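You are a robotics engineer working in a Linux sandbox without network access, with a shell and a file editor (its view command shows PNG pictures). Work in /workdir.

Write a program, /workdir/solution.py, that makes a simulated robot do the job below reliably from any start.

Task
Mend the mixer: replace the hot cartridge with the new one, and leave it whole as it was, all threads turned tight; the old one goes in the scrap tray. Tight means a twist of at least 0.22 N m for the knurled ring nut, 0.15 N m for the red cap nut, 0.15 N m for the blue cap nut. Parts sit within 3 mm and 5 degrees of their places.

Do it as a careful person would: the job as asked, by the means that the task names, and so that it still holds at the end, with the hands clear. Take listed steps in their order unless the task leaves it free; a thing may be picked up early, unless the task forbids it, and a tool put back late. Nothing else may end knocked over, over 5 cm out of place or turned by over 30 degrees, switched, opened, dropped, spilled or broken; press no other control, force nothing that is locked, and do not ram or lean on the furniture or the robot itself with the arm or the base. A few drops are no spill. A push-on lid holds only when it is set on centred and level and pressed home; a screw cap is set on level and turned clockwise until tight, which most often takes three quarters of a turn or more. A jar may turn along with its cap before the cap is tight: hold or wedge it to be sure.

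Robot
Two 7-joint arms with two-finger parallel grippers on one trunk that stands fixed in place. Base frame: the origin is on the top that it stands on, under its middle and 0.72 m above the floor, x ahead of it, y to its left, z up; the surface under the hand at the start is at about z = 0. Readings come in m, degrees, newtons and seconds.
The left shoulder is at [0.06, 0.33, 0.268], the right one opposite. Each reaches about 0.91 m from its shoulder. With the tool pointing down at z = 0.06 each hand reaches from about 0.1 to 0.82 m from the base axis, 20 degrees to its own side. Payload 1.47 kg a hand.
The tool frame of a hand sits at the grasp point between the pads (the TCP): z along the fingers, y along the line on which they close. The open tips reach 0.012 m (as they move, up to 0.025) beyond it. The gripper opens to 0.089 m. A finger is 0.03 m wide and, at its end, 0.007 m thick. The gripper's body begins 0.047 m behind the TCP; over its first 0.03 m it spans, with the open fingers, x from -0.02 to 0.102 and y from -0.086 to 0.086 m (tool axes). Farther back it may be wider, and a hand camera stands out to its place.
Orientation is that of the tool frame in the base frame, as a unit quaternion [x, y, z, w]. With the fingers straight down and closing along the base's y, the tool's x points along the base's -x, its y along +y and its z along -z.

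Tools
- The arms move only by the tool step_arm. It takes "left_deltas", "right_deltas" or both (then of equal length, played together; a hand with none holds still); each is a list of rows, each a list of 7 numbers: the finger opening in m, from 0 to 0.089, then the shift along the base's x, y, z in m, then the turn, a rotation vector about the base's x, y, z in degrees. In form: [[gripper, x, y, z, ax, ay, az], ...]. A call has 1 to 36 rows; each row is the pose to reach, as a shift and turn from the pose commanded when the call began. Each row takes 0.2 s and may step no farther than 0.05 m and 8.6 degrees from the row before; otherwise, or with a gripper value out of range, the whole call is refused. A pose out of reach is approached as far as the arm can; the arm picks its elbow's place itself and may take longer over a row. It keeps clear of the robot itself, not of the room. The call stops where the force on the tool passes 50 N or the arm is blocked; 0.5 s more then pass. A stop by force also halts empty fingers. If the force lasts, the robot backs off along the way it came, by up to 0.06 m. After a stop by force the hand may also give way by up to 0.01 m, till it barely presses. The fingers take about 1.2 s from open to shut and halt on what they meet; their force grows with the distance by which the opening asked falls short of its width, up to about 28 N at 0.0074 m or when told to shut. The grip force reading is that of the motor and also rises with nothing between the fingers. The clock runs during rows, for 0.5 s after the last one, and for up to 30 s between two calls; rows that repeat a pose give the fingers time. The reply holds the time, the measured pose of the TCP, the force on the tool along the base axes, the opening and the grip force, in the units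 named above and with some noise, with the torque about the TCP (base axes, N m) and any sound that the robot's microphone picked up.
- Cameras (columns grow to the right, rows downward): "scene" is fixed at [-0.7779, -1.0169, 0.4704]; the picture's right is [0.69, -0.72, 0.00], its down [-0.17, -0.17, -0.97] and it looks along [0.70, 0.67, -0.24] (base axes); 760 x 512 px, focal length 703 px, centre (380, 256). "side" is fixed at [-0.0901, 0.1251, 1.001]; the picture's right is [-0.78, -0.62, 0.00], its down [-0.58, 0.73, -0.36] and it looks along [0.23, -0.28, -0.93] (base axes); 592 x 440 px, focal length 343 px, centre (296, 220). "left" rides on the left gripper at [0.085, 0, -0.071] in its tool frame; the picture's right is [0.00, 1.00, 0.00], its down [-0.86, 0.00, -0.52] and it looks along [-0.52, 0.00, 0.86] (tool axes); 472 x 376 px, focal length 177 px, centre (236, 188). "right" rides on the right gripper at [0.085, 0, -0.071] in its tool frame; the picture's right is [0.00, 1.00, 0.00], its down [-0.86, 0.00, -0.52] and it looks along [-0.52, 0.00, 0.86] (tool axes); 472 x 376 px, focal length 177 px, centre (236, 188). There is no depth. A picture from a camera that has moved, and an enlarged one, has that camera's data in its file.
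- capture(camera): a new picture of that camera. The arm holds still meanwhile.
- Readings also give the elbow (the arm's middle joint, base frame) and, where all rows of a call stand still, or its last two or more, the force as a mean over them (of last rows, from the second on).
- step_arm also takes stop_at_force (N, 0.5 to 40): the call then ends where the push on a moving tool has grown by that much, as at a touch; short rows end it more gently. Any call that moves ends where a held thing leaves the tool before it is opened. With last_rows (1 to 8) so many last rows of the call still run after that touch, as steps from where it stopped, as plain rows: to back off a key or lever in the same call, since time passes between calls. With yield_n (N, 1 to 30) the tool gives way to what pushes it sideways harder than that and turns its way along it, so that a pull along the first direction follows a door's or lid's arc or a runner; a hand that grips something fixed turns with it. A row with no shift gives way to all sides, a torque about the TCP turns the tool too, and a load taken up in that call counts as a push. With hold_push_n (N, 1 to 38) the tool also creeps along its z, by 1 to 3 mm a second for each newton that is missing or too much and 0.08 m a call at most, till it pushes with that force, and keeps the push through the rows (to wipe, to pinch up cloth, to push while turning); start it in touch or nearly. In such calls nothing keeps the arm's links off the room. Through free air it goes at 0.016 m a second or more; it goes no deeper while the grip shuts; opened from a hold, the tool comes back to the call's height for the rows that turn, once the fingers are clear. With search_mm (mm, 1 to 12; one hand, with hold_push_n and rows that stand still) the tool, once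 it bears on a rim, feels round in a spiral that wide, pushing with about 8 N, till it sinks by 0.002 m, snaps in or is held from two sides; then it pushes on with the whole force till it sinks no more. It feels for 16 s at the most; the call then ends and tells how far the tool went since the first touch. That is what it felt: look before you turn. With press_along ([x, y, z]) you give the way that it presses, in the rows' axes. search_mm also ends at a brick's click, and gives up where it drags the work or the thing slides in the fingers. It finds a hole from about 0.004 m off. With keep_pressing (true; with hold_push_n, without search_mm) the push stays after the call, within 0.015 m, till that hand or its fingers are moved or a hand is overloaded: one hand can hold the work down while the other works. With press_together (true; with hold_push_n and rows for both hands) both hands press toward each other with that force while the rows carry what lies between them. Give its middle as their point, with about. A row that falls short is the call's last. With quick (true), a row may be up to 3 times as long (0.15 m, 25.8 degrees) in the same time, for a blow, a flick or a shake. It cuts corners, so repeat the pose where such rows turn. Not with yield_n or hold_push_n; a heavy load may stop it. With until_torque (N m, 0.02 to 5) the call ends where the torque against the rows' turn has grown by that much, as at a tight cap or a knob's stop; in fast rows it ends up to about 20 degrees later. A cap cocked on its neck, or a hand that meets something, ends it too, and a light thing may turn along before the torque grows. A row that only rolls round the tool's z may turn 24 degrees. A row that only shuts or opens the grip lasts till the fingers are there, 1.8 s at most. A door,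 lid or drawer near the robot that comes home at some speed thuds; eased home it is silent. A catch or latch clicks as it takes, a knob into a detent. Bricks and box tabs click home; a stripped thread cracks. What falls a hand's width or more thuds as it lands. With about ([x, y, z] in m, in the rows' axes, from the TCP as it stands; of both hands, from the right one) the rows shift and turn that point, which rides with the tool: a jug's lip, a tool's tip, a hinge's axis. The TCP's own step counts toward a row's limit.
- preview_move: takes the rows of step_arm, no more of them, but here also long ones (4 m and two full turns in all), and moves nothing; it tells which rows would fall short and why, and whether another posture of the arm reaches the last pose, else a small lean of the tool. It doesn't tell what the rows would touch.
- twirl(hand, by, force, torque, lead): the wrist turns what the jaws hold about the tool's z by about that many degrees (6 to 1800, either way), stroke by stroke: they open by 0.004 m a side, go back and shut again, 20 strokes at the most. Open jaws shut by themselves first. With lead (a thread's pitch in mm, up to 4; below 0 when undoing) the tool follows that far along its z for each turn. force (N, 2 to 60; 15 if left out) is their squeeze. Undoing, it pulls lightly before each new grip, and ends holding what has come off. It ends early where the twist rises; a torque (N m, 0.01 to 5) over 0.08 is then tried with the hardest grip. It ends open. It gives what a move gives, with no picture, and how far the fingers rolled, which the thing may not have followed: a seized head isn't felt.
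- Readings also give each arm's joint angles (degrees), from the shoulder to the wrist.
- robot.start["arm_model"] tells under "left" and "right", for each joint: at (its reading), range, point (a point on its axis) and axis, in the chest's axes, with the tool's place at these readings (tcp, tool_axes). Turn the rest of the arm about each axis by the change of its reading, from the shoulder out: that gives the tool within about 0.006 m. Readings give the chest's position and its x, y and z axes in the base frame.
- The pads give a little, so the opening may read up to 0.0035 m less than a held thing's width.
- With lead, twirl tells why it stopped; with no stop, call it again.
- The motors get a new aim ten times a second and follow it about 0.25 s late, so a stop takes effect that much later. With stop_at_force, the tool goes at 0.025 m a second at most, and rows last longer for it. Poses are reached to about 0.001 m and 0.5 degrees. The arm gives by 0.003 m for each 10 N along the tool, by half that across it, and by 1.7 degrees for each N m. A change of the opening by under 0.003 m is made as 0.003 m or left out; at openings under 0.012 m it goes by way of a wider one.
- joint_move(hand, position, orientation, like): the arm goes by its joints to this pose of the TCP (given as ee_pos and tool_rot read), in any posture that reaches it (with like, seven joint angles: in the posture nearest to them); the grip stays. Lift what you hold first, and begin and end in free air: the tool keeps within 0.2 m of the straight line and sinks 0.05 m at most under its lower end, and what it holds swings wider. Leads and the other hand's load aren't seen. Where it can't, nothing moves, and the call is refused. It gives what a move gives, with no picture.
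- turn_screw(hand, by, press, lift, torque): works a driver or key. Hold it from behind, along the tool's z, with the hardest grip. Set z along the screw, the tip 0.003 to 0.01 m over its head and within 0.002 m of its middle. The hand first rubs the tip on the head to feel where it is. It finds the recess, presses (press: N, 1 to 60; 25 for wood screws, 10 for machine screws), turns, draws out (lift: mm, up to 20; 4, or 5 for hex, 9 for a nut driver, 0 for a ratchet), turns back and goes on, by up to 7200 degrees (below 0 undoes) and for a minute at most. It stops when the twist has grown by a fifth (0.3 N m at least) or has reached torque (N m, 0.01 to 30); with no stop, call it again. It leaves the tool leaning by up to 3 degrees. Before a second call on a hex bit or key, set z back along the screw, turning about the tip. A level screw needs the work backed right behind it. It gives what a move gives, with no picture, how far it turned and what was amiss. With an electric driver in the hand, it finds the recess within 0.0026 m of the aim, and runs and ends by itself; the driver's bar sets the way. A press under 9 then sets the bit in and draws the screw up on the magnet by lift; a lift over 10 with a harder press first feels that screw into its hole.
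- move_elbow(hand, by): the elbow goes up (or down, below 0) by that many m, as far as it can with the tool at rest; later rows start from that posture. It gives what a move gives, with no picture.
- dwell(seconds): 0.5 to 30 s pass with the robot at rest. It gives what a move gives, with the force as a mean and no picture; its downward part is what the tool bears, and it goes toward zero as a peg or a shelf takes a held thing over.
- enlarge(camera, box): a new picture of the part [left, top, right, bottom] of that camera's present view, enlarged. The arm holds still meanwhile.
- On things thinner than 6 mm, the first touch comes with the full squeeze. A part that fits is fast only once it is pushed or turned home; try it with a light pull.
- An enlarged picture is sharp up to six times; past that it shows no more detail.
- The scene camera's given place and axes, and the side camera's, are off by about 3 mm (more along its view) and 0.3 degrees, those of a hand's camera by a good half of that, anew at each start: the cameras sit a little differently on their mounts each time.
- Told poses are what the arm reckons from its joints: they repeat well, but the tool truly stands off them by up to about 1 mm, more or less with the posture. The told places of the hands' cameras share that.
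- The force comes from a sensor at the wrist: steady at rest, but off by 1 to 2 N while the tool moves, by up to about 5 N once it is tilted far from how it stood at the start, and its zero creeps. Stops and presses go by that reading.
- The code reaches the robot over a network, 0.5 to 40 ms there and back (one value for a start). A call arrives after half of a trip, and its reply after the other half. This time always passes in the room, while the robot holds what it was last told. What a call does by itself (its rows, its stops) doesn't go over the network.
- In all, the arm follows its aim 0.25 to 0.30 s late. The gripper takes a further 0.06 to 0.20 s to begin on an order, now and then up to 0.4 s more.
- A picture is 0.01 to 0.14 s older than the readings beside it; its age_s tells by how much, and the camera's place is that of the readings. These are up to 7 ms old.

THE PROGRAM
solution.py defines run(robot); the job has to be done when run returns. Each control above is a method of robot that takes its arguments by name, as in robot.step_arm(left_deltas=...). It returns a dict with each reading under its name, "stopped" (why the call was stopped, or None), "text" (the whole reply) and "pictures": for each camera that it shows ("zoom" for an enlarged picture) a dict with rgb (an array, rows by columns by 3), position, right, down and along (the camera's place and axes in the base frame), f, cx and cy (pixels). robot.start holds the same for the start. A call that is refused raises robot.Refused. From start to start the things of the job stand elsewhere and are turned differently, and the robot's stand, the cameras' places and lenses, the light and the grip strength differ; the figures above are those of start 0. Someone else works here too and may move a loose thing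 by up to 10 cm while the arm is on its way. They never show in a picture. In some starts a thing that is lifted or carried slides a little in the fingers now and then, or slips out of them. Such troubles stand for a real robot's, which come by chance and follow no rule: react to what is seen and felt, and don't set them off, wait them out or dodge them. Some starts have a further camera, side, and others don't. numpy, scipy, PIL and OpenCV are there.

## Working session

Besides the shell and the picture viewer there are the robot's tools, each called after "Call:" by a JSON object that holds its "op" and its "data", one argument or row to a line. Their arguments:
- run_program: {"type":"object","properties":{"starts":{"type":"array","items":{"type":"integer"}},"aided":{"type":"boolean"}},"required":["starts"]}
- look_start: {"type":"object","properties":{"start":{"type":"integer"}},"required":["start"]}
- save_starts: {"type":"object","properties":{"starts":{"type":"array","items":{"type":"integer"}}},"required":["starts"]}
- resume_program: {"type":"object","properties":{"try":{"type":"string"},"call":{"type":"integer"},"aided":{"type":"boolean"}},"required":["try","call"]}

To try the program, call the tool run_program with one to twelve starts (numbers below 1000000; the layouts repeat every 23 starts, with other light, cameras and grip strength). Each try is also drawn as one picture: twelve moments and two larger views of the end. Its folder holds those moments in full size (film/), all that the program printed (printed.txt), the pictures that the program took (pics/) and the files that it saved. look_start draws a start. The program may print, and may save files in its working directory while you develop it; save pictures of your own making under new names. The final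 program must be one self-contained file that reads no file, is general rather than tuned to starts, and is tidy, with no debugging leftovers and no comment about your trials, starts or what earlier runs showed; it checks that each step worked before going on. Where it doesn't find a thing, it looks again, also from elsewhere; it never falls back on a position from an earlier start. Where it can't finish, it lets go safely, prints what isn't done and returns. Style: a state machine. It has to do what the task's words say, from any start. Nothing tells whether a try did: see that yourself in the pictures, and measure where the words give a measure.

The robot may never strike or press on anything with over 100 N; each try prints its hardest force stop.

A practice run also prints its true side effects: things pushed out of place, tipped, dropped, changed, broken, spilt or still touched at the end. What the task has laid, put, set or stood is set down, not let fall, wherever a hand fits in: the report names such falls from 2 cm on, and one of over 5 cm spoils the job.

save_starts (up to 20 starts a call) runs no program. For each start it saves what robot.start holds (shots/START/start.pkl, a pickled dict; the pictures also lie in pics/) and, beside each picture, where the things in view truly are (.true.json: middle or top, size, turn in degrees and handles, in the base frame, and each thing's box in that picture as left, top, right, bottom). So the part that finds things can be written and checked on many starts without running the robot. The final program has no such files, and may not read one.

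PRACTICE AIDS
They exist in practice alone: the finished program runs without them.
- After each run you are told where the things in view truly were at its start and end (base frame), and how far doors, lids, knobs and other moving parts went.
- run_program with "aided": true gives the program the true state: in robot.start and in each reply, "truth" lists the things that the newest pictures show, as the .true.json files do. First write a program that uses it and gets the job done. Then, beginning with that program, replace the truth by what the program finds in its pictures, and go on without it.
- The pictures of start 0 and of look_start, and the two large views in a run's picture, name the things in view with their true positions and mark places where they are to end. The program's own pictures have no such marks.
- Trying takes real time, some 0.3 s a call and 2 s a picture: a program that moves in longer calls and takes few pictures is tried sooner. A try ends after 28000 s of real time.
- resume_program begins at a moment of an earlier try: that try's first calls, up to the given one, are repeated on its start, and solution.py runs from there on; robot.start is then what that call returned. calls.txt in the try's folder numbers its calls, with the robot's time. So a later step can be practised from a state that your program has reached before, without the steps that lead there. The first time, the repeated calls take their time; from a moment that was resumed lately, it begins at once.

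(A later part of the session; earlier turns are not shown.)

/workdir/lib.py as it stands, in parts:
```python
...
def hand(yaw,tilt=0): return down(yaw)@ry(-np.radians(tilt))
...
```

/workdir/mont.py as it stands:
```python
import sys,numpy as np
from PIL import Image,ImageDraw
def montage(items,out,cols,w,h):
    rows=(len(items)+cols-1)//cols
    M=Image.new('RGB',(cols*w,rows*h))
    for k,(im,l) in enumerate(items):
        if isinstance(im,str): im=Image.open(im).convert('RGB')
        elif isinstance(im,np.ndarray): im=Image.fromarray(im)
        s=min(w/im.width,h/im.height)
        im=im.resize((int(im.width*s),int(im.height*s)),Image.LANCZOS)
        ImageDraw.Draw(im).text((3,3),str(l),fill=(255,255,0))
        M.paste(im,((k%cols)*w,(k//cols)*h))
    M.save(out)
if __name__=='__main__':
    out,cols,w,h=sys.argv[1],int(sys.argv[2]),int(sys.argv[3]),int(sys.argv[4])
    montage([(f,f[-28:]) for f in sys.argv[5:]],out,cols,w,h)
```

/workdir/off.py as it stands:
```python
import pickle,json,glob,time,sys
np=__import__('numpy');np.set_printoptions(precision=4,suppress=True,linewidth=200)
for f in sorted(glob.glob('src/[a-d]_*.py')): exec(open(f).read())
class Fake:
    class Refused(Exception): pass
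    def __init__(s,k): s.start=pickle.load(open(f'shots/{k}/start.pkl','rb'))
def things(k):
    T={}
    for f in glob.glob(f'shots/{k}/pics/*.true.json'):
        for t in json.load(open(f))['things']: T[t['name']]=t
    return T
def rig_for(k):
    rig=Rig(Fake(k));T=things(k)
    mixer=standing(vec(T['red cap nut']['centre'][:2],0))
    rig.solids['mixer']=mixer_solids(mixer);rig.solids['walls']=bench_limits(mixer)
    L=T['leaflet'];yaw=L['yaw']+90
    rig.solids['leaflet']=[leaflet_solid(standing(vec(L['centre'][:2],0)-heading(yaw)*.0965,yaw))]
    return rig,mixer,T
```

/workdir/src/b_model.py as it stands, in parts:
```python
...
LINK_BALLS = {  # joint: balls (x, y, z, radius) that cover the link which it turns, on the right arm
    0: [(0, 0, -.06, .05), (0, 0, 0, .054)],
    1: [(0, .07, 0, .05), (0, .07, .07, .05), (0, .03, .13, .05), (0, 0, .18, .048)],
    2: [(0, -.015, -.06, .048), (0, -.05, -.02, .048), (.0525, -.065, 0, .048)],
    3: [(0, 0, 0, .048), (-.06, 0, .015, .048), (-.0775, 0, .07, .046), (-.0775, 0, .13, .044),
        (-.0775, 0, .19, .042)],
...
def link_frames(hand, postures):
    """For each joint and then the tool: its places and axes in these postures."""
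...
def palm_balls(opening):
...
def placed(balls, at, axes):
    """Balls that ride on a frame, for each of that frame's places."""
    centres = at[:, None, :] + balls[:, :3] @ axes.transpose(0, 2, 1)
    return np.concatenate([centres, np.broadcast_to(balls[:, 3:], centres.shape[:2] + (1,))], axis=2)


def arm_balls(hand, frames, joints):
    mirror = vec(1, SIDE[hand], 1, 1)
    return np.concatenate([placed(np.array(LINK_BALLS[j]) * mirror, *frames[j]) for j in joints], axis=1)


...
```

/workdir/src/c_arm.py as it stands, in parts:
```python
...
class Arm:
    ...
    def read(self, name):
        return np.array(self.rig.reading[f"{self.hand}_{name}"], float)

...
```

Call:
{"op": "run_program", "data": {
  "starts": [2,0],
  "aided": true
}}

```text
start 2: the program ran to its end; ended at 849 s after 453 calls; force stops 0; side effects: mx cartridge hot is still touched; picture: runs/023_start2/film.png
truly, at the start (base frame, m): new cartridge middle [0.223, 0.264, 0.039], turned -115.0 degrees; chrome shroud middle [0.065, 0.225, 0.062], turned -90.0 degrees; tap lever middle [0.043, 0.225, 0.089], turned -90.0 degrees; chrome shroud middle [0.065, 0.075, 0.062], turned -90.0 degrees; tap lever middle [0.043, 0.075, 0.089], turned -90.0 degrees; red cap nut middle [0.065, 0.225, 0.106], turned -90.0 degrees; blue cap nut middle [0.065, 0.075, 0.106], turned -90.0 degrees; scrap top [0.235, -0.15, 0.004], turned -90.0 degrees; leaflet middle [0.38, 0.167, 0.133], turned -88.0 degrees; scrap tray middle [0.235, -0.15, 0.015], turned -90.0 degrees
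truly, at the end (base frame, m): new cartridge middle [0.246, -0.33, 0.373], turned -142.0 degrees; chrome shroud middle [0.501, -0.131, 0.018], turned -165.0 degrees; tap lever middle [0.38, -0.21, 0.009], turned 179.0 degrees; chrome shroud middle [0.065, 0.075, 0.062], turned -90.0 degrees; tap lever middle [0.043, 0.075, 0.089], turned -90.0 degrees; knurled ring nut middle [0.3, -0.31, 0.013], turned 22.0 degrees; red cap nut middle [0.202, -0.31, 0.008], turned 87.0 degrees; blue cap nut middle [0.065, 0.075, 0.106], turned -90.0 degrees; hot cartridge middle [0.24, -0.154, 0.014], turned -136.0 degrees; scrap top [0.235, -0.15, 0.004], turned -90.0 degrees; scrap tray middle [0.235, -0.15, 0.015], turned -90.0 degrees
t=826.8 p=[0.0681, 0.2186, 0.1817] F=[0.1, -0.2, -0.1] Mz=0.01 o=0.0336 g=0.1 q=[84, 9, 2, 119, 17, 39, 129]   
  #439 step_2 r t=827.9 p=[0.068, 0.2187, 0.1972] F=[0.1, -0.1, -0.1] Mz=0.02 o=0.0336 g=0.0 q=[84, 8, 2, 118, 16, 42, 130]   
  #440 step_2 r t=828.9 p=[0.0678, 0.2183, 0.2117] F=[0.3, -0.2, -0.1] Mz=0.02 o=0.0336 g=0.0 q=[84, 7, 2, 116, 16, 44, 131]   
@ lift_off new cartridge call 440 t=828.9 cpu=37
  #441 step_1 r t=830.1 p=[0.0678, 0.2184, 0.2118] F=[0.3, -0.1, -0.2] Mz=0.02 o=0.0208 g=0.1 q=[84, 7, 2, 116, 16, 44, 131]   
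  #442 joint r t=831.1 p=[0.0683, 0.2181, 0.1539] F=[0.0, -0.3, -0.1] Mz=0.02 o=0.0208 g=0.0 q=[83, 11, 3, 120, 18, 35, 127]   
  #443 step_12 r t=834.0 p=[0.0684, 0.2185, 0.1073] F=[-0.1, -0.1, 0.1] Mz=0.02 o=0.0208 g=0.0 q=[83, 16, 4, 122, 21, 28, 125] {'stop_a': 5}  
  #444 step_4 r t=835.8 p=[0.0682, 0.2185, 0.1073] F=[-0.1, 0.0, 0.1] Mz=0.02 o=0.014 g=27.8 q=[83, 16, 4, 122, 21, 28, 125]   
LIFT_OFF: the fingers did not close on the new cartridge
@ recover new cartridge call 444 t=835.8 cpu=37
@ withdraw new cartridge call 444 t=835.8 cpu=37
  #445 step_2 r t=837.6 p=[0.0679, 0.2184, 0.121] F=[0.1, -0.1, -0.7] Mz=0.03 o=0.014 g=28.4 q=[83, 15, 4, 122, 20, 30, 126]   
  #446 step_2 r t=838.7 p=[0.0676, 0.2182, 0.1362] F=[0.1, 0.0, -0.6] Mz=0.03 o=0.014 g=28.2 q=[83, 13, 4, 121, 19, 33, 127]   
  #447 step_2 r t=839.7 p=[0.0678, 0.2183, 0.1518] F=[0.4, -0.2, -0.7] Mz=0.02 o=0.014 g=28.0 q=[83, 12, 4, 121, 18, 35, 128]   
  #448 step_2 r t=840.7 p=[0.0675, 0.2183, 0.1669] F=[0.2, 0.0, -0.9] Mz=0.03 o=0.014 g=27.7 q=[83, 10, 4, 120, 17, 37, 128]   
  #449 step_2 r t=841.7 p=[0.0681, 0.2174, 0.1814] F=[0.0, 0.0, -0.7] Mz=0.03 o=0.014 g=28.5 q=[82, 9, 4, 119, 17, 39, 129]   
  #450 step_2 r t=842.8 p=[0.068, 0.2177, 0.1957] F=[0.2, 0.0, -0.9] Mz=0.03 o=0.014 g=27.9 q=[82, 8, 4, 118, 16, 41, 130]   
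  #451 step_2 r t=843.8 p=[0.0675, 0.2176, 0.2107] F=[0.1, -0.1, -0.9] Mz=0.02 o=0.014 g=27.7 q=[82, 7, 4, 117, 16, 44, 131]   
  #452 joint r t=846.7 p=[0.324, -0.0426, 0.343] F=[0.3, 0.3, -0.5] Mz=0.02 o=0.014 g=27.8 q=[40, -23, 3, 122, 8, 74, 65]   
  #453 joint r t=848.7 p=[0.2499, -0.3297, 0.3997] F=[0.3, 0.0, -0.3] Mz=0.02 o=0.014 g=28.0 q=[0, -52, 0, 128, 0, 104, 0]   
Not done: fit the new cartridge, which is on the valve.
Not done: fit the ring nut, which is on the bench.
Not done: fit the shroud, which is on the bench.
Not done: fit the lever, which is on the bench.
Not done: fit the red cap nut, which is on the bench.

start 0: the program ran to its end; ended at 477 s after 213 calls; force stops 9, the hardest at 256 N; side effects: none; picture: runs/023_start0/film.png
truly, at the start (base frame, m): new cartridge middle [0.063, 0.123, 0.039], turned 151.0 degrees; chrome shroud middle [0.065, -0.075, 0.062], turned -90.0 degrees; tap lever middle [0.043, -0.075, 0.089], turned -90.0 degrees; chrome shroud middle [0.065, -0.225, 0.062], turned -90.0 degrees; tap lever middle [0.043, -0.225, 0.089], turned -90.0 degrees; red cap nut middle [0.065, -0.075, 0.106], turned -90.0 degrees; blue cap nut middle [0.065, -0.225, 0.106], turned -90.0 degrees; scrap top [0.235, -0.45, 0.004], turned -90.0 degrees; leaflet middle [0.388, -0.09, 0.133], turned -96.0 degrees; scrap tray middle [0.235, -0.45, 0.015], turned -90.0 degrees
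truly, at the end (base frame, m): new cartridge middle [0.34, 0.211, 0.039], turned -135.0 degrees; chrome shroud middle [0.32, 0.409, 0.018], turned 15.0 degrees; tap lever middle [0.339, 0.288, 0.009], turned 0.0 degrees; chrome shroud middle [0.065, -0.225, 0.062], turned -90.0 degrees; tap lever middle [0.043, -0.225, 0.089], turned -90.0 degrees; knurled ring nut middle [0.519, 0.21, 0.013], turned -134.0 degrees; red cap nut middle [0.42, 0.25, 0.008], turned 107.0 degrees; blue cap nut middle [0.065, -0.225, 0.106], turned -90.0 degrees; hot cartridge middle [0.065, -0.075, 0.069], turned -90.0 degrees; scrap top [0.235, -0.45, 0.004], turned -90.0 degrees
e from after the stop); the commanded pose is now the measured one
@ recover ring nut call 202 t=465.1 cpu=18
@ withdraw ring nut call 202 t=465.1 cpu=18
  #203 joint l t=466.8 p=[0.525, 0.2066, 0.0804] F=[0.3, -0.6, -1.2] Mz=-0.01 o=0.0368 g=27.3 q=[16, 22, 0, 113, -4, 57, -12]   ['stops so far: 9, the hardest at 256 N']
   T held ring nut [0.519, 0.21, 0.062] yaw -134.0 tilt 0 off(mm) [-1.7  0.8 -0.7] tool [-1.7  0.1  1.1]
  #206 step_2 l t=467.9 p=[0.5246, 0.2076, 0.0503] F=[0.5, -0.4, -1.0] Mz=0.0 o=0.0368 g=27.6 q=[16, 25, 0, 114, -4, 53, -12]   ['stops so far: 9, the hardest at 256 N']
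  #207 step_7 l t=469.9 p=[0.5243, 0.2076, 0.0304] F=[-0.3, -0.2, 0.8] Mz=0.0 o=0.0368 g=27.6 q=[16, 27, 0, 114, -4, 51, -12] {'stop_a': 4} stopped in row 7 (left hand): the force on the tool changed by as much as was asked; the commanded pose now lies on the row's line, as far along as the tool got ['stops so far: 9, the hardest at 256 N']
  #208 step_2 l t=470.9 p=[0.5243, 0.2076, 0.0304] F=[-0.2, -0.1, 0.7] Mz=-0.02 o=0.0368 g=27.3 q=[16, 27, 0, 114, -4, 51, -11] {'stop_a': 4} stopped in row 2 (left hand): the force on the tool changed by as much as was asked; the commanded pose now lies on the row's line, as far along as the tool got ['stops so far: 9, the hardest at 256 N']
  #209 step_1 l t=472.1 p=[0.5243, 0.2076, 0.0304] F=[0.5, -0.4, -0.1] Mz=-0.01 o=0.0525 g=0.1 q=[16, 27, 0, 114, -4, 51, -11]   ['stops so far: 9, the hardest at 256 N']
  #210 step_2 l t=473.1 p=[0.5241, 0.2076, 0.0458] F=[0.3, -0.3, -0.2] Mz=0.0 o=0.0525 g=0.0 q=[16, 25, 0, 114, -4, 53, -12]   ['stops so far: 9, the hardest at 256 N']
  #211 step_2 l t=474.1 p=[0.5243, 0.2076, 0.0604] F=[0.5, -0.2, -0.2] Mz=0.0 o=0.0525 g=0.1 q=[16, 24, 0, 113, -4, 55, -12]   ['stops so far: 9, the hardest at 256 N']
  #212 step_2 l t=475.1 p=[0.5246, 0.2074, 0.0757] F=[0.5, -0.2, -0.1] Mz=0.0 o=0.0525 g=0.0 q=[16, 22, 0, 113, -4, 57, -12]   ['stops so far: 9, the hardest at 256 N']
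  #213 joint l t=477.4 p=[0.25, 0.3298, 0.3998] F=[0.2, -0.6, 0.0] Mz=0.0 o=0.0525 g=0.2 q=[0, -52, 0, 128, 0, 104, 0]   ['stops so far: 9, the hardest at 256 N']
Not done: take off the ring nut, which is on the bench.
Not done: scrap the old cartridge, which is on the valve.
Not done: fit the new cartridge, which is on the bench.
Not done: fit the ring nut, which is on the bench.
Not done: fit the shroud, which is on the bench.
Not done: fit the lever, which is on the bench.
Not done: fit the red cap nut, which is on the bench.
```

```bash
cd /workdir; for d in $(ls -dt runs/*/ | head -2); do echo $d; grep -v '^  #' $d/printed.txt | cut -c1-170 | head -120; done
```

```text
runs/023_start2/
@ survey new cartridge call 0 t=0.0 cpu=1
@ pick_up new cartridge call 10 t=16.8 cpu=4
   sees new cartridge [0.223, 0.264, 0.039] -115.0 0 off [0. 0. 0.]
   sees new cartridge [0.223, 0.264, 0.039] -115.0 0 off [-0.2  0.9  0. ]
@ set_down new cartridge call 21 t=34.0 cpu=4
   T held new cartridge [0.399, -0.13, 0.089] yaw -170.0 tilt 1 off(mm) [-0.7 -0.3  0.3] tool [-0.7  0.4 -0.1]
   sees new cartridge [0.399, -0.13, 0.039] -170.0 0 off [-1. -0. -0.]
@ unscrew red cap nut call 36 t=50.3 cpu=6
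   axis [0.0638 0.2249 0.098 ] Reach(tilt=24, low=np.float64(280.0), high=np.float64(340.0))
@ lift_off red cap nut call 51 t=95.6 cpu=7
@ unscrew red cap nut call 54 t=101.2 cpu=7
@ lift_off red cap nut call 62 t=125.4 cpu=7
@ unscrew red cap nut call 65 t=130.8 cpu=7
@ lift_off red cap nut call 73 t=155.1 cpu=7
@ unscrew red cap nut call 76 t=160.9 cpu=7
@ lift_off red cap nut call 84 t=185.5 cpu=7
@ unscrew red cap nut call 87 t=191.4 cpu=7
@ lift_off red cap nut call 95 t=217.0 cpu=7
@ set_down red cap nut call 99 t=224.7 cpu=7
   T held red cap nut [0.202, -0.31, 0.057] yaw 87.0 tilt 0 off(mm) [ 2.3  0.5 -1.1] tool [ 2.6 -0.1 -0. ]
   sees red cap nut [0.202, -0.31, 0.008] 87.0 0 off [ 2. -0.  0.]
@ lift_off lever call 112 t=241.9 cpu=9
@ set_down lever call 119 t=258.9 cpu=9
   T held lever [0.376, -0.21, 0.059] yaw -170.0 tilt 1 off(mm) [-0.4 -1.1  1.1] tool [ 0.8 -0.1 -1.4]
   sees lever [0.38, -0.21, 0.009] 179.0 0 off [-0.4 -2.  -0. ]
@ lift_off shroud call 131 t=272.7 cpu=12
@ set_down shroud call 138 t=290.3 cpu=12
   T held shroud [0.502, -0.131, 0.069] yaw -165.0 tilt 0 off(mm) [ 1.3 -1.3 -0. ] tool [-0.1 -1.8  0.1]
   sees shroud [0.501, -0.131, 0.018] -165.0 0 off [ 1. -1.  0.]
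@ unscrew ring nut call 151 t=310.2 cpu=16
   axis [0.0637 0.2245 0.045 ] Reach(tilt=18, low=np.float64(280.0), high=np.float64(330.0))
@ lift_off ring nut call 167 t=361.3 cpu=17
@ unscrew ring nut call 170 t=367.4 cpu=17
@ lift_off ring nut call 178 t=389.9 cpu=17
@ unscrew ring nut call 181 t=396.0 cpu=17
@ lift_off ring nut call 189 t=419.3 cpu=17
@ unscrew ring nut call 192 t=424.6 cpu=17
@ lift_off ring nut call 200 t=447.6 cpu=17
@ unscrew ring nut call 203 t=453.8 cpu=17
@ lift_off ring nut call 211 t=476.6 cpu=17
@ unscrew ring nut call 214 t=482.7 cpu=17
@ lift_off ring nut call 222 t=506.2 cpu=17
@ set_down ring nut call 226 t=514.5 cpu=17
   T held ring nut [0.3, -0.311, 0.063] yaw 25.0 tilt 0 off(mm) [ 0.1 -0.9  0. ] tool [ 0.7  0.5 -0.3]
   sees ring nut [0.3, -0.31, 0.013] 22.0 0 off [ 0. -0.  0.]
@ lift_off old cartridge call 238 t=530.5 cpu=21
LIFT_OFF: the right hand did not get where it was sent
@ recover old cartridge call 243 t=542.9 cpu=21
@ scrap old cartridge call 249 t=549.0 cpu=21
   T held old cartridge [0.222, -0.07, 0.189] yaw -115.0 tilt 13 off(mm) [ 0.8  0.7 -2.2] tool [-0.5 -0.9  2.2]
   T held old cartridge [0.241, -0.156, 0.079] yaw -95.0 tilt 55 off(mm) [ 0.9 -1.1 -2.6] tool [-0.7  0.1  2.9]
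   sees old cartridge [0.24, -0.154, 0.014] -136.0 90 off [-50.8  52.7   1.3]
@ pick_up new cartridge call 268 t=564.4 cpu=22
   sees new cartridge [0.399, -0.13, 0.039] -170.0 0 off [ 0.4 -0.4  0. ]
   sees new cartridge [0.399, -0.13, 0.039] -170.0 0 off [0.5 0.2 0. ]
@ fit new cartridge call 279 t=576.4 cpu=22
   T held new cartridge [0.066, 0.226, 0.118] yaw -165.0 tilt 0 off(mm) [0.3 1.1 0.8] tool [-0.9 -0.9 -0.5]
FIT: the right hand did not get where it was sent
@ recover new cartridge call 292 t=611.4 cpu=23
@ lift_off new cartridge call 294 t=613.6 cpu=23
LIFT_OFF: the right hand did not get where it was sent
@ recover new cartridge call 299 t=622.6 cpu=23
@ set_down new cartridge call 305 t=628.8 cpu=23
   T held new cartridge [0.481, -0.25, 0.088] yaw 111.0 tilt 1 off(mm) [ 1.3 -0.3 -1.1] tool [-0.5 -0.9  1.3]
   sees new cartridge [0.481, -0.25, 0.039] 111.0 0 off [ 1. -0.  0.]
@ pick_up new cartridge call 318 t=645.4 cpu=28
   sees new cartridge [0.481, -0.25, 0.039] 111.0 0 off [-0.9 -0.7  0. ]
   sees new cartridge [0.481, -0.25, 0.039] 111.0 0 off [1.9 1.3 0. ]
@ fit new cartridge call 329 t=656.1 cpu=28
   T held new cartridge [0.064, 0.225, 0.116] yaw -175.0 tilt 0 off(mm) [0.5 0.4 0.5] tool [-0.2 -0.6 -0.4]
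FIT: the right hand did not get where it was sent
@ recover new cartridge call 342 t=690.8 cpu=29
@ lift_off new cartridge call 347 t=696.1 cpu=30
LIFT_OFF: the right hand did not get where it was sent
@ recover new cartridge call 352 t=705.2 cpu=30
@ set_down new cartridge call 358 t=711.4 cpu=30
   T held new cartridge [0.481, -0.249, 0.093] yaw 93.0 tilt 0 off(mm) [ 2.9 -0.   6.5] tool [-4.3 -1.7 -5.5]
   sees new cartridge [0.483, -0.25, 0.039] 93.0 0 off [ 3. -0.  0.]
@ pick_up new cartridge call 371 t=728.7 cpu=34
   sees new cartridge [0.483, -0.25, 0.039] 93.0 0 off [-0.1 -0.2  0. ]
   sees new cartridge [0.483, -0.25, 0.039] 93.0 0 off [-1.5  0.8  0. ]
@ fit new cartridge call 382 t=739.5 cpu=34
   T held new cartridge [0.067, 0.224, 0.116] yaw 165.0 tilt 0 off(mm) [ 1.9 -0.2 -0.2] tool [ 1.2 -1.4 -0.2]
FIT: the right hand did not get where it was sent
@ recover new cartridge call 395 t=774.5 cpu=35
@ lift_off new cartridge call 404 t=782.8 cpu=36
LIFT_OFF: the fingers did not close on the new cartridge
@ recover new cartridge call 408 t=789.6 cpu=36
@ lift_off new cartridge call 416 t=798.0 cpu=36
LIFT_OFF: the fingers did not close on the new cartridge
@ recover new cartridge call 420 t=804.9 cpu=36
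@ lift_off new cartridge call 428 t=813.3 cpu=37
LIFT_OFF: the fingers did not close on the new cartridge
@ recover new cartridge call 432 t=820.3 cpu=37
@ lift_off new cartridge call 440 t=828.9 cpu=37
LIFT_OFF: the fingers did not close on the new cartridge
@ recover new cartridge call 444 t=835.8 cpu=37
@ withdraw new cartridge call 444 t=835.8 cpu=37
Not done: fit the new cartridge, which is on the valve.
Not done: fit the ring nut, which is on the bench.
Not done: fit the shroud, which is on the bench.
Not done: fit the lever, which is on the bench.
Not done: fit the red cap nut, which is on the bench.
runs/023_start0/
@ survey new cartridge call 0 t=0.0 cpu=1
@ pick_up new cartridge call 10 t=15.3 cpu=3
   sees new cartridge [0.063, 0.123, 0.039] 151.0 0 off [0. 0. 0.]
   sees new cartridge [0.063, 0.123, 0.039] 151.0 0 off [-0.2  0.9  0. ]
@ set_down new cartridge call 23 t=37.4 cpu=4
   T held new cartridge [0.34, 0.211, 0.09] yaw -135.0 tilt 0 off(mm) [-0.1  0.4  0.8] tool [-0.3 -0.4 -0.8]
   sees new cartridge [0.34, 0.211, 0.039] -135.0 0 off [0. 1. 0.]
@ unscrew red cap nut call 35 t=48.8 cpu=5
   axis [ 0.0649 -0.0756  0.098 ] Reach(tilt=0, low=np.float64(255.0), high=np.float64(355.0))
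@ lift_off red cap nut call 46 t=87.7 cpu=5
@ unscrew red cap nut call 49 t=93.7 cpu=5
@ lift_off red cap nut call 53 t=108.5 cpu=5
@ unscrew red cap nut call 56 t=114.2 cpu=5
@ lift_off red cap nut call 60 t=129.2 cpu=5
@ unscrew red cap nut call 63 t=135.2 cpu=5
@ lift_off red cap nut call 67 t=150.4 cpu=5
@ unscrew red cap nut call 70 t=156.6 cpu=5
@ lift_off red cap nut call 74 t=171.5 cpu=5
@ unscrew red cap nut call 77 t=177.3 cpu=5
@ lift_off red cap nut call 81 t=192.3 cpu=5
@ set_down red cap nut call 85 t=199.8 cpu=5
   T held red cap nut [0.42, 0.25, 0.058] yaw 107.0 tilt 0 off(mm) [-0.3 -0.1 -0.2] tool [-0.3  0.   0.2]
   sees red cap nut [0.42, 0.25, 0.008] 107.0 0 off [ 0. -0.  0.]
@ lift_off lever call 98 t=212.2 cpu=6
@ set_down lever call 104 t=224.2 cpu=7
   T held lever [0.339, 0.288, 0.059] yaw 0.0 tilt 0 off(mm) [-1.1 -0.5  0.2] tool [-0.5 -1.1 -0.2]
   sees lever [0.339, 0.288, 0.009] 0.0 0 off [-1. -0.  0.]
@ lift_off shroud call 116 t=235.9 cpu=8
@ set_down shroud call 123 t=254.1 cpu=8
   T held shroud [0.319, 0.409, 0.068] yaw 15.0 tilt 0 off(mm) [-0.8 -0.8 -0.4] tool [-1.1  0.2  0.4]
   sees shroud [0.32, 0.409, 0.018] 15.0 0 off [ 0. -1.  0.]
@ unscrew ring nut call 135 t=268.2 cpu=9
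   axis [ 0.0651 -0.0757  0.045 ] Reach(tilt=12, low=np.float64(240.0), high=np.float64(330.0))
@ lift_off ring nut call 149 t=317.9 cpu=9
@ unscrew ring nut call 152 t=324.1 cpu=9
@ lift_off ring nut call 158 t=347.0 cpu=9
@ unscrew ring nut call 161 t=352.6 cpu=9
@ lift_off ring nut call 167 t=374.8 cpu=9
@ unscrew ring nut call 170 t=381.4 cpu=9
@ lift_off ring nut call 176 t=403.6 cpu=9
@ unscrew ring nut call 179 t=409.9 cpu=9
@ lift_off ring nut call 185 t=432.4 cpu=9
@ set_down ring nut call 189 t=441.4 cpu=9
SET_DOWN: stopped (left hand): the force on the tool passed its limit at 256 N (the readings are from after the stop); the commanded pose is now the measured one
@ recover ring nut call 192 t=448.0 cpu=12
@ set_down ring nut call 192 t=448.0 cpu=12
SET_DOWN: stopped (left hand): the force on the tool passed its limit at 190 N (the readings are from after the stop); the commanded pose is now the measured one
@ recover ring nut call 194 t=451.9 cpu=12
@ set_down ring nut call 194 t=451.9 cpu=12
SET_DOWN: stopped (left hand): the force on the tool passed its limit at 89 N (the readings are from after the stop); the commanded pose is now the measured one
@ recover ring nut call 195 t=453.7 cpu=13
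@ set_down ring nut call 195 t=453.7 cpu=13
SET_DOWN: stopped (left hand): the force on the tool passed its limit at 79 N (the readings are from after the stop); the commanded pose is now the measured one
@ recover ring nut call 196 t=455.4 cpu=14
@ set_down ring nut call 196 t=455.4 cpu=14
SET_DOWN: stopped (left hand): the force on the tool passed its limit at 106 N (the readings are from after the stop); the commanded pose is now the measured one
@ recover ring nut call 197 t=457.2 cpu=15
@ set_down ring nut call 198 t=458.2 cpu=15
SET_DOWN: stopped (left hand): the force on the tool passed its limit at 59 N (the readings are from after the stop); the commanded pose is now the measured one
@ recover ring nut call 199 t=459.9 cpu=16
@ set_down ring nut call 199 t=459.9 cpu=16
SET_DOWN: stopped (left hand): the force on the tool passed its limit at 139 N (the readings are from after the stop); the commanded pose is now the measured one
@ recover ring nut call 200 t=461.6 cpu=17
@ set_down ring nut call 200 t=461.6 cpu=17
SET_DOWN: stopped (left hand): the force on the tool passed its limit at 57 N (the readings are from after the stop); the commanded pose is now the measured one
@ recover ring nut call 201 t=463.4 cpu=17
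@ set_down ring nut call 201 t=463.4 cpu=17
SET_DOWN: stopped (left hand): the force on the tool passed its limit at 59 N (the readings are from after the stop); the commanded pose is now the measured one
@ recover ring nut call 202 t=465.1 cpu=18
@ withdraw ring nut call 202 t=465.1 cpu=18
   T held ring nut [0.519, 0.21, 0.062] yaw -134.0 tilt 0 off(mm) [-1.7  0.8 -0.7] tool [-1.7  0.1  1.1]
Not done: take off the ring nut, which is on the bench.
Not done: scrap the old cartridge, which is on the valve.
Not done: fit the new cartridge, which is on the bench.
Not done: fit the ring nut, which is on the bench.
Not done: fit the shroud, which is on the bench.
Not done: fit the lever, which is on the bench.
Not done: fit the red cap nut, which is on the bench.
```

```bash
cd /workdir; grep -E '^  #(18[7-9]|19[0-3]) ' runs/023_start0/printed.txt | cut -c1-260; echo; grep -E '^  #(24[0-3]|2(7[89]|8[0-9]|9[0-9])) ' runs/023_start2/printed.txt | sed 's/stopped in row/SR/; s/the commanded pose.*got//; s/(right hand): the force on the tool changed by as much as was asked;/F/' | cut -c1-420
```

```text
  #187 step_4 l t=437.6 p=[0.0664, -0.0803, 0.0856] F=[0.4, -0.2, -1.1] Mz=-0.01 o=0.0368 g=27.1 q=[68, 10, 20, 129, -1, 53, 14] {'stop_a': 6}  
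  #188 step_5 l t=439.1 p=[0.0665, -0.081, 0.0954] F=[0.4, -0.4, -1.1] Mz=0.0 o=0.0368 g=27.5 q=[68, 9, 20, 128, 0, 55, 14]   
  #189 step_8 l t=441.4 p=[0.0664, -0.0807, 0.1567] F=[0.3, -0.2, -0.9] Mz=0.0 o=0.0368 g=27.6 q=[67, 3, 21, 124, 2, 65, 12]   
  #190 joint l t=445.5 p=[0.2784, -0.1507, 0.4051] F=[-0.4, -0.6, -1.0] Mz=0.03 o=0.0368 g=27.2 q=[54, -8, 11, 105, 3, 60, 19]   
  #191 joint l t=446.6 p=[0.4365, 0.019, 0.7045] F=[-0.5, -1.1, -1.5] Mz=0.12 o=0.0368 g=27.6 q=[49, -20, -8, 86, 3, 54, 25]   
  #192 joint l t=448.0 p=[0.5536, 0.111, 0.3858] F=[-8.0, 0.9, -2.5] Mz=0.27 o=0.0368 g=27.2 q=[29, -2, -10, 100, 12, 65, 3]  stopped (left hand): the force on the tool passed its limit at 256 N (the readings are from after the stop); the commanded pose is now
  #193 joint l t=450.7 p=[0.5523, 0.0824, 0.4627] F=[-0.4, -0.4, -1.3] Mz=0.01 o=0.0368 g=27.3 q=[32, -4, -6, 93, 1, 65, -10]   ['stops so far: 1, the hardest at 256 N']

  #240 joint r t=534.9 p=[0.0694, 0.2183, 0.1534] F=[0.2, 0.0, -0.4] Mz=0.04 o=0.0204 g=0.1 q=[85, 11, 2, 120, 19, 36, 127]   
  #241 step_12 r t=538.7 p=[0.0675, 0.2183, 0.1069] F=[-0.1, 0.1, -0.6] Mz=0.03 o=0.0204 g=0.0 q=[84, 16, 3, 122, 21, 29, 124] {'stop_a': 5}  
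  #242 step_4 r t=540.7 p=[0.0675, 0.2185, 0.1068] F=[0.4, 0.2, -0.4] Mz=0.04 o=0.0076 g=27.8 q=[84, 16, 3, 122, 21, 29, 124]   
  #243 step_8 r t=542.9 p=[0.0683, 0.2167, 0.1155] F=[1.2, 3.3, -10.7] Mz=-0.02 o=0.0076 g=27.3 q=[84, 15, 3, 122, 20, 30, 125]   
  #278 step_1 r t=574.6 p=[0.4026, -0.137, 0.0764] F=[-0.1, -0.3, -0.4] Mz=0.03 o=0.0076 g=27.9 q=[22, 3, 0, 141, 28, 42, 60]   
  #279 step_6 r t=576.4 p=[0.403, -0.1372, 0.1269] F=[0.0, 0.0, -0.8] Mz=0.02 o=0.0076 g=28.2 q=[21, -3, 0, 139, 24, 50, 65]   
  #280 joint r t=578.8 p=[0.563, -0.1119, 0.3184] F=[1.2, 0.7, -0.4] Mz=0.01 o=0.0076 g=27.9 q=[41, -11, -18, 131, 12, 20, 101]   
  #281 joint r t=580.9 p=[0.4718, 0.1546, 0.4071] F=[1.3, 0.4, -0.6] Mz=0.13 o=0.0076 g=27.8 q=[54, 1, -7, 107, 34, 28, 83]   
  #282 joint r t=583.3 p=[0.0701, 0.2185, 0.1549] F=[0.1, -0.1, -0.8] Mz=0.03 o=0.0076 g=27.6 q=[84, 11, 2, 120, 19, 35, 127]   
  #285 step_13 r t=585.6 p=[0.0692, 0.2184, 0.1301] F=[-0.1, -0.1, -0.8] Mz=0.04 o=0.0076 g=27.8 q=[84, 14, 3, 122, 20, 32, 125] {'stop_a': 4} SR 8 F  
  #286 step_7 r t=586.7 p=[0.0693, 0.2185, 0.1293] F=[-0.2, -0.2, -0.1] Mz=0.05 o=0.0076 g=27.7 q=[84, 14, 3, 122, 20, 32, 125] {'stop_a': 4} SR 2 F  
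  #287 step_2 r t=603.9 p=[0.0674, 0.2147, 0.122] F=[3.4, 0.1, 8.7] Mz=0.03 o=0.0076 g=28.2 q=[84, 13, 3, 124, 20, 28, 129] {'hold_p': 8, 'search': 5}  ['the right tool went since the first touch: [-0.0021, -0.0043, -0.007]']
  #288 step_5 r t=605.0 p=[0.0676, 0.2148, 0.1211] F=[0.2, 0.7, -2.3] Mz=0.04 o=0.0076 g=28.1 q=[84, 14, 4, 124, 20, 27, 128] {'stop_a': 4} SR 3 F  
  #289 step_5 r t=606.0 p=[0.0679, 0.2151, 0.121] F=[0.7, 1.7, -1.5] Mz=0.05 o=0.0076 g=28.1 q=[84, 14, 4, 124, 20, 28, 127] {'stop_a': 4} SR 3 F  
  #290 step_8 r t=608.2 p=[0.0681, 0.2177, 0.1052] F=[-0.1, -10.5, 27.3] Mz=0.11 o=0.0076 g=27.8 q=[82, 16, 5, 124, 22, 25, 124] {'hold_p': 30}  
  #291 step_1 r t=610.4 p=[0.0659, 0.2169, 0.1038] F=[0.5, -0.2, -0.2] Mz=0.05 o=0.0168 g=0.0 q=[83, 16, 4, 124, 21, 26, 126]   
  #292 step_2 r t=611.4 p=[0.0659, 0.2141, 0.1349] F=[-0.1, -0.2, -0.6] Mz=0.02 o=0.0168 g=0.0 q=[83, 12, 4, 123, 19, 31, 128]   
  #293 step_1 r t=612.6 p=[0.0657, 0.2138, 0.1351] F=[0.3, 0.0, -0.4] Mz=0.04 o=0.0336 g=0.0 q=[83, 12, 4, 123, 19, 31, 128]   
  #294 step_2 r t=613.6 p=[0.0656, 0.2142, 0.1499] F=[0.0, 0.1, -0.4] Mz=0.03 o=0.0336 g=0.0 q=[83, 11, 4, 123, 18, 33, 130]   
  #295 step_1 r t=614.6 p=[0.0655, 0.2142, 0.1498] F=[0.0, 0.1, -0.3] Mz=0.03 o=0.0208 g=0.1 q=[83, 11, 4, 123, 18, 33, 130]   
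  #296 joint r t=615.5 p=[0.0684, 0.2184, 0.1541] F=[0.0, -0.2, -0.3] Mz=0.03 o=0.0208 g=0.1 q=[83, 11, 4, 120, 18, 35, 128]   
  #297 step_12 r t=618.4 p=[0.068, 0.2184, 0.1069] F=[0.2, 0.2, -0.2] Mz=0.05 o=0.0208 g=0.0 q=[82, 16, 5, 122, 20, 28, 125] {'stop_a': 5}  
  #298 step_4 r t=620.4 p=[0.0679, 0.2182, 0.1065] F=[0.1, 0.2, -0.3] Mz=0.06 o=0.0076 g=27.9 q=[82, 16, 5, 122, 20, 28, 125]   
  #299 step_8 r t=622.6 p=[0.0687, 0.2161, 0.1144] F=[1.5, 3.5, -13.0] Mz=0.0 o=0.0076 g=28.0 q=[82, 15, 5, 122, 19, 30, 126]   
```

View /workdir/runs/023_start0/film.png

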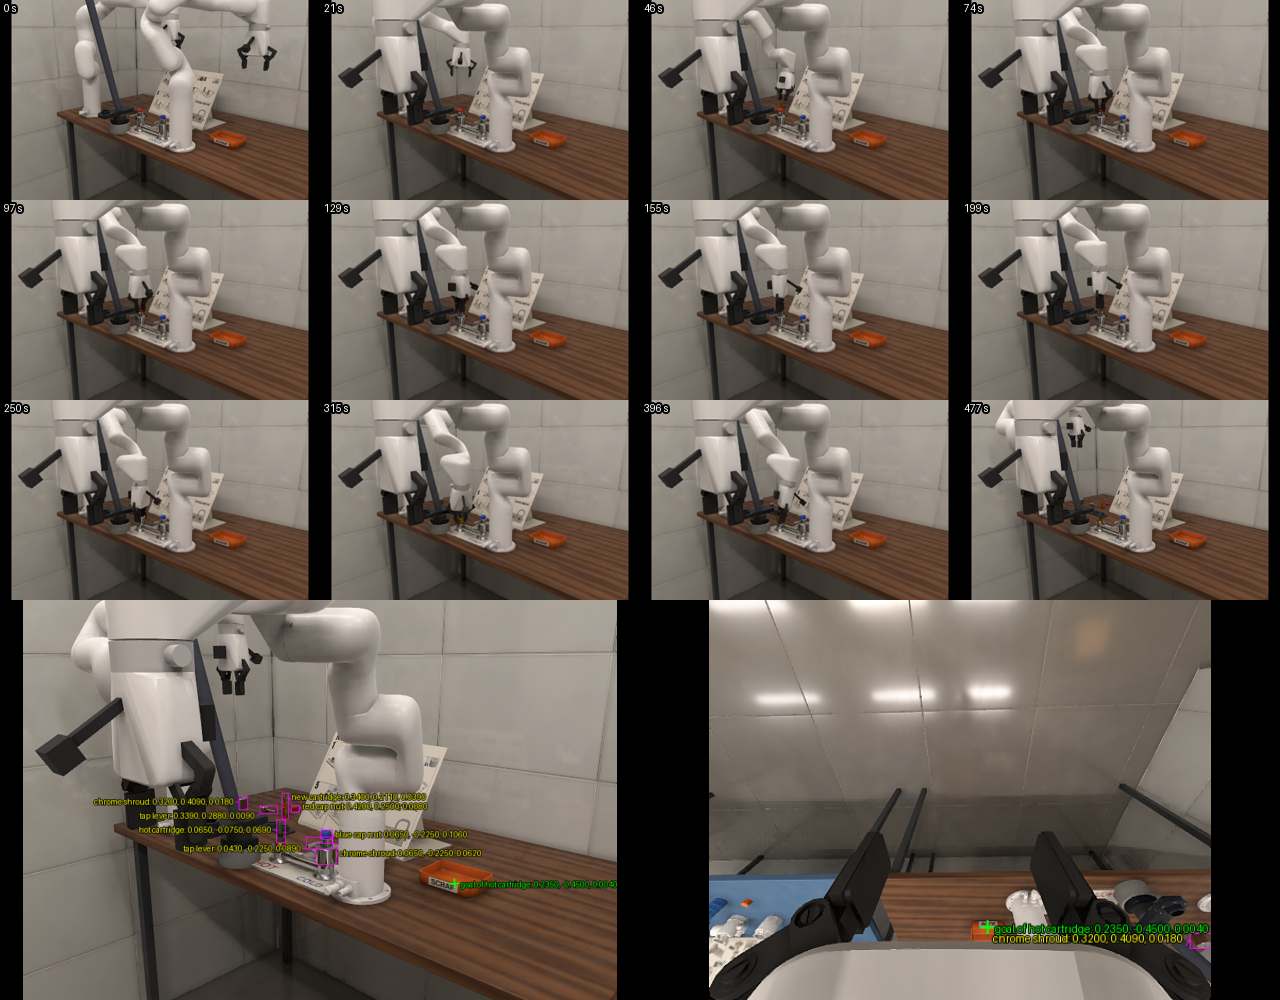

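```bash
cd /workdir && grep -E '^  #(19[0-9]|20[0-3]) ' runs/023_start0/printed.txt | cut -c1-150; cat > t2.py <<'E'
exec(open('off.py').read())
import re
for run,hand in(('023_start0','left'),('023_start2','right')):
    out=[]
    for l in open(f'runs/{run}/printed.txt'):
        m=re.match(r'  #(\d+) \S+ (.) .* q=(\[.*?\])',l)
        if m and m[2]==hand[0]:
            q=np.array(eval(m[3]),float);fr=link_frames(hand,q)
            b=np.vstack([arm_balls(hand,fr,LINK_BALLS)[0],placed(palm_balls(.04),*fr[-1])[0]])
            i=np.argmax(b[:,0]+b[:,3]);out.append((round(b[i,0]+b[i,3],3),int(m[1]),b[i].round(3),'limit' in l))
    for o in sorted(out,key=lambda o:-o[0])[:14]: print(run,o)
E
python3 t2.py
```

```text
  #190 joint l t=445.5 p=[0.2784, -0.1507, 0.4051] F=[-0.4, -0.6, -1.0] Mz=0.03 o=0.0368 g=27.2 q=[54, -8, 11, 105, 3, 60, 19]   
  #191 joint l t=446.6 p=[0.4365, 0.019, 0.7045] F=[-0.5, -1.1, -1.5] Mz=0.12 o=0.0368 g=27.6 q=[49, -20, -8, 86, 3, 54, 25]   
  #192 joint l t=448.0 p=[0.5536, 0.111, 0.3858] F=[-8.0, 0.9, -2.5] Mz=0.27 o=0.0368 g=27.2 q=[29, -2, -10, 100, 12, 65, 3]  stopped (left hand): the
  #193 joint l t=450.7 p=[0.5523, 0.0824, 0.4627] F=[-0.4, -0.4, -1.3] Mz=0.01 o=0.0368 g=27.3 q=[32, -4, -6, 93, 1, 65, -10]   ['stops so far: 1, the
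  #194 joint l t=451.9 p=[0.5494, 0.1617, 0.3098] F=[-2.5, 0.3, -4.8] Mz=0.04 o=0.0368 g=27.4 q=[27, 0, -8, 105, -1, 66, -6]  stopped (left hand): the
  #195 joint l t=453.7 p=[0.5485, 0.1863, 0.2749] F=[-2.7, 0.6, -3.7] Mz=0.01 o=0.0368 g=27.5 q=[26, 0, -8, 111, -2, 61, -5]  stopped (left hand): the
  #196 joint l t=455.4 p=[0.551, 0.1789, 0.2746] F=[0.0, 0.0, -2.0] Mz=-0.01 o=0.0368 g=27.5 q=[26, 1, -8, 111, -3, 60, -6]  stopped (left hand): the 
  #197 joint l t=457.2 p=[0.5504, 0.1905, 0.2548] F=[-1.5, 0.3, -1.8] Mz=-0.03 o=0.0368 g=27.0 q=[25, 1, -8, 113, -5, 59, -6]  stopped (left hand): th
  #198 step_2 l t=458.2 p=[0.5507, 0.1904, 0.2695] F=[-0.9, -0.3, -1.9] Mz=-0.02 o=0.0368 g=26.9 q=[25, 1, -8, 111, -5, 61, -7]   ['stops so far: 5, t
  #199 joint l t=459.9 p=[0.5457, 0.2035, 0.2378] F=[-2.3, 0.2, -1.6] Mz=-0.04 o=0.0368 g=27.4 q=[24, 2, -8, 114, -4, 60, -7]  stopped (left hand): th
  #200 joint l t=461.6 p=[0.5452, 0.2036, 0.2209] F=[-0.4, 0.2, -1.4] Mz=-0.01 o=0.0368 g=27.3 q=[24, 4, -8, 115, -4, 57, -8]  stopped (left hand): th
  #201 joint l t=463.4 p=[0.5438, 0.2027, 0.1993] F=[-0.2, -0.2, -1.8] Mz=-0.01 o=0.0368 g=27.2 q=[24, 5, -8, 116, -4, 56, -8]  stopped (left hand): t
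  #202 joint l t=465.1 p=[0.5432, 0.2019, 0.1861] F=[0.1, -0.3, -1.3] Mz=0.0 o=0.0368 g=27.0 q=[24, 7, -8, 116, -4, 55, -9]  stopped (left hand): the 
  #203 joint l t=466.8 p=[0.525, 0.2066, 0.0804] F=[0.3, -0.6, -1.2] Mz=-0.01 o=0.0368 g=27.3 q=[16, 22, 0, 113, -4, 57, -12]   ['stops so far: 9, the
023_start0 (np.float64(0.642), 192, array([0.623, 0.125, 0.486, 0.019]), True)
023_start0 (np.float64(0.641), 202, array([0.622, 0.156, 0.275, 0.019]), True)
023_start0 (np.float64(0.64), 198, array([0.621, 0.152, 0.362, 0.019]), False)
023_start0 (np.float64(0.64), 200, array([0.621, 0.159, 0.308, 0.019]), True)
023_start0 (np.float64(0.639), 196, array([0.62 , 0.141, 0.366, 0.019]), True)
023_start0 (np.float64(0.639), 197, array([0.62 , 0.154, 0.351, 0.019]), True)
023_start0 (np.float64(0.639), 201, array([0.62 , 0.159, 0.292, 0.019]), True)
023_start0 (np.float64(0.637), 194, array([0.618, 0.129, 0.413, 0.019]), True)
023_start0 (np.float64(0.636), 195, array([0.617, 0.143, 0.373, 0.019]), True)
023_start0 (np.float64(0.636), 199, array([0.617, 0.163, 0.328, 0.019]), True)
023_start0 (np.float64(0.636), 211, array([0.617, 0.153, 0.123, 0.019]), False)
023_start0 (np.float64(0.635), 208, array([0.616, 0.154, 0.094, 0.019]), False)
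023_start0 (np.float64(0.635), 209, array([0.616, 0.154, 0.094, 0.019]), False)
023_start0 (np.float64(0.634), 203, array([0.615, 0.154, 0.139, 0.019]), False)
023_start2 (np.float64(0.632), 23, array([0.613, 0.015, 0.389, 0.019]), False)
023_start2 (np.float64(0.615), 24, array([ 0.573, -0.283,  0.426,  0.042]), False)
023_start2 (np.float64(0.594), 280, array([ 0.583, -0.136,  0.386,  0.011]), False)
023_start2 (np.float64(0.585), 140, array([ 0.574, -0.185,  0.333,  0.011]), False)
023_start2 (np.float64(0.584), 360, array([ 0.573, -0.278,  0.271,  0.011]), False)
023_start2 (np.float64(0.58), 153, array([ 0.561, -0.209,  0.624,  0.019]), False)
023_start2 (np.float64(0.571), 383, array([ 0.56 , -0.257,  0.322,  0.011]), False)
023_start2 (np.float64(0.565), 319, array([ 0.554, -0.171,  0.226,  0.011]), False)
023_start2 (np.float64(0.565), 322, array([ 0.554, -0.171,  0.226,  0.011]), False)
023_start2 (np.float64(0.563), 372, array([ 0.552, -0.181,  0.214,  0.011]), False)
023_start2 (np.float64(0.563), 375, array([ 0.552, -0.181,  0.214,  0.011]), False)
023_start2 (np.float64(0.562), 369, array([ 0.551, -0.182,  0.218,  0.011]), False)
023_start2 (np.float64(0.561), 33, array([ 0.542, -0.218,  0.24 ,  0.019]), False)
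023_start2 (np.float64(0.559), 316, array([ 0.548, -0.173,  0.218,  0.011]), False)
```

```bash
cd /workdir && ls runs/023_start0/pics | head -20; python3 mont.py v/a.png 2 708 564 $(ls runs/023_start0/pics/*.png | head -2) runs/023_start0/pics/204_left.png shots/0/pics/000_scene.png
```

```text
000_left.json
000_left.png
000_right.json
000_right.png
000_scene.json
000_scene.png
000_side.json
000_side.png
006_left.json
006_left.png
007_right.json
007_right.png
008_scene.json
008_scene.png
016_left.json
016_left.png
017_zoom.json
017_zoom.png
022_left.json
022_left.pngTraceback (most recent call last):
  File "/workdir/mont.py", line 16, in <module>
    montage([(f,f[-28:]) for f in sys.argv[5:]],out,cols,w,h)
    ~~~~~~~^^^^^^^^^^^^^^^^^^^^^^^^^^^^^^^^^^^^^^^^^^^^^^^^^^
  File "/workdir/mont.py", line 7, in montage
    if isinstance(im,str): im=Image.open(im).convert('RGB')
                              ~~~~~~~~~~^^^^
    fp = builtins.open(filename, "rb")
FileNotFoundError: [Errno 2] No such file or directory: 'runs/023_start0/pics/204_left.png'
```

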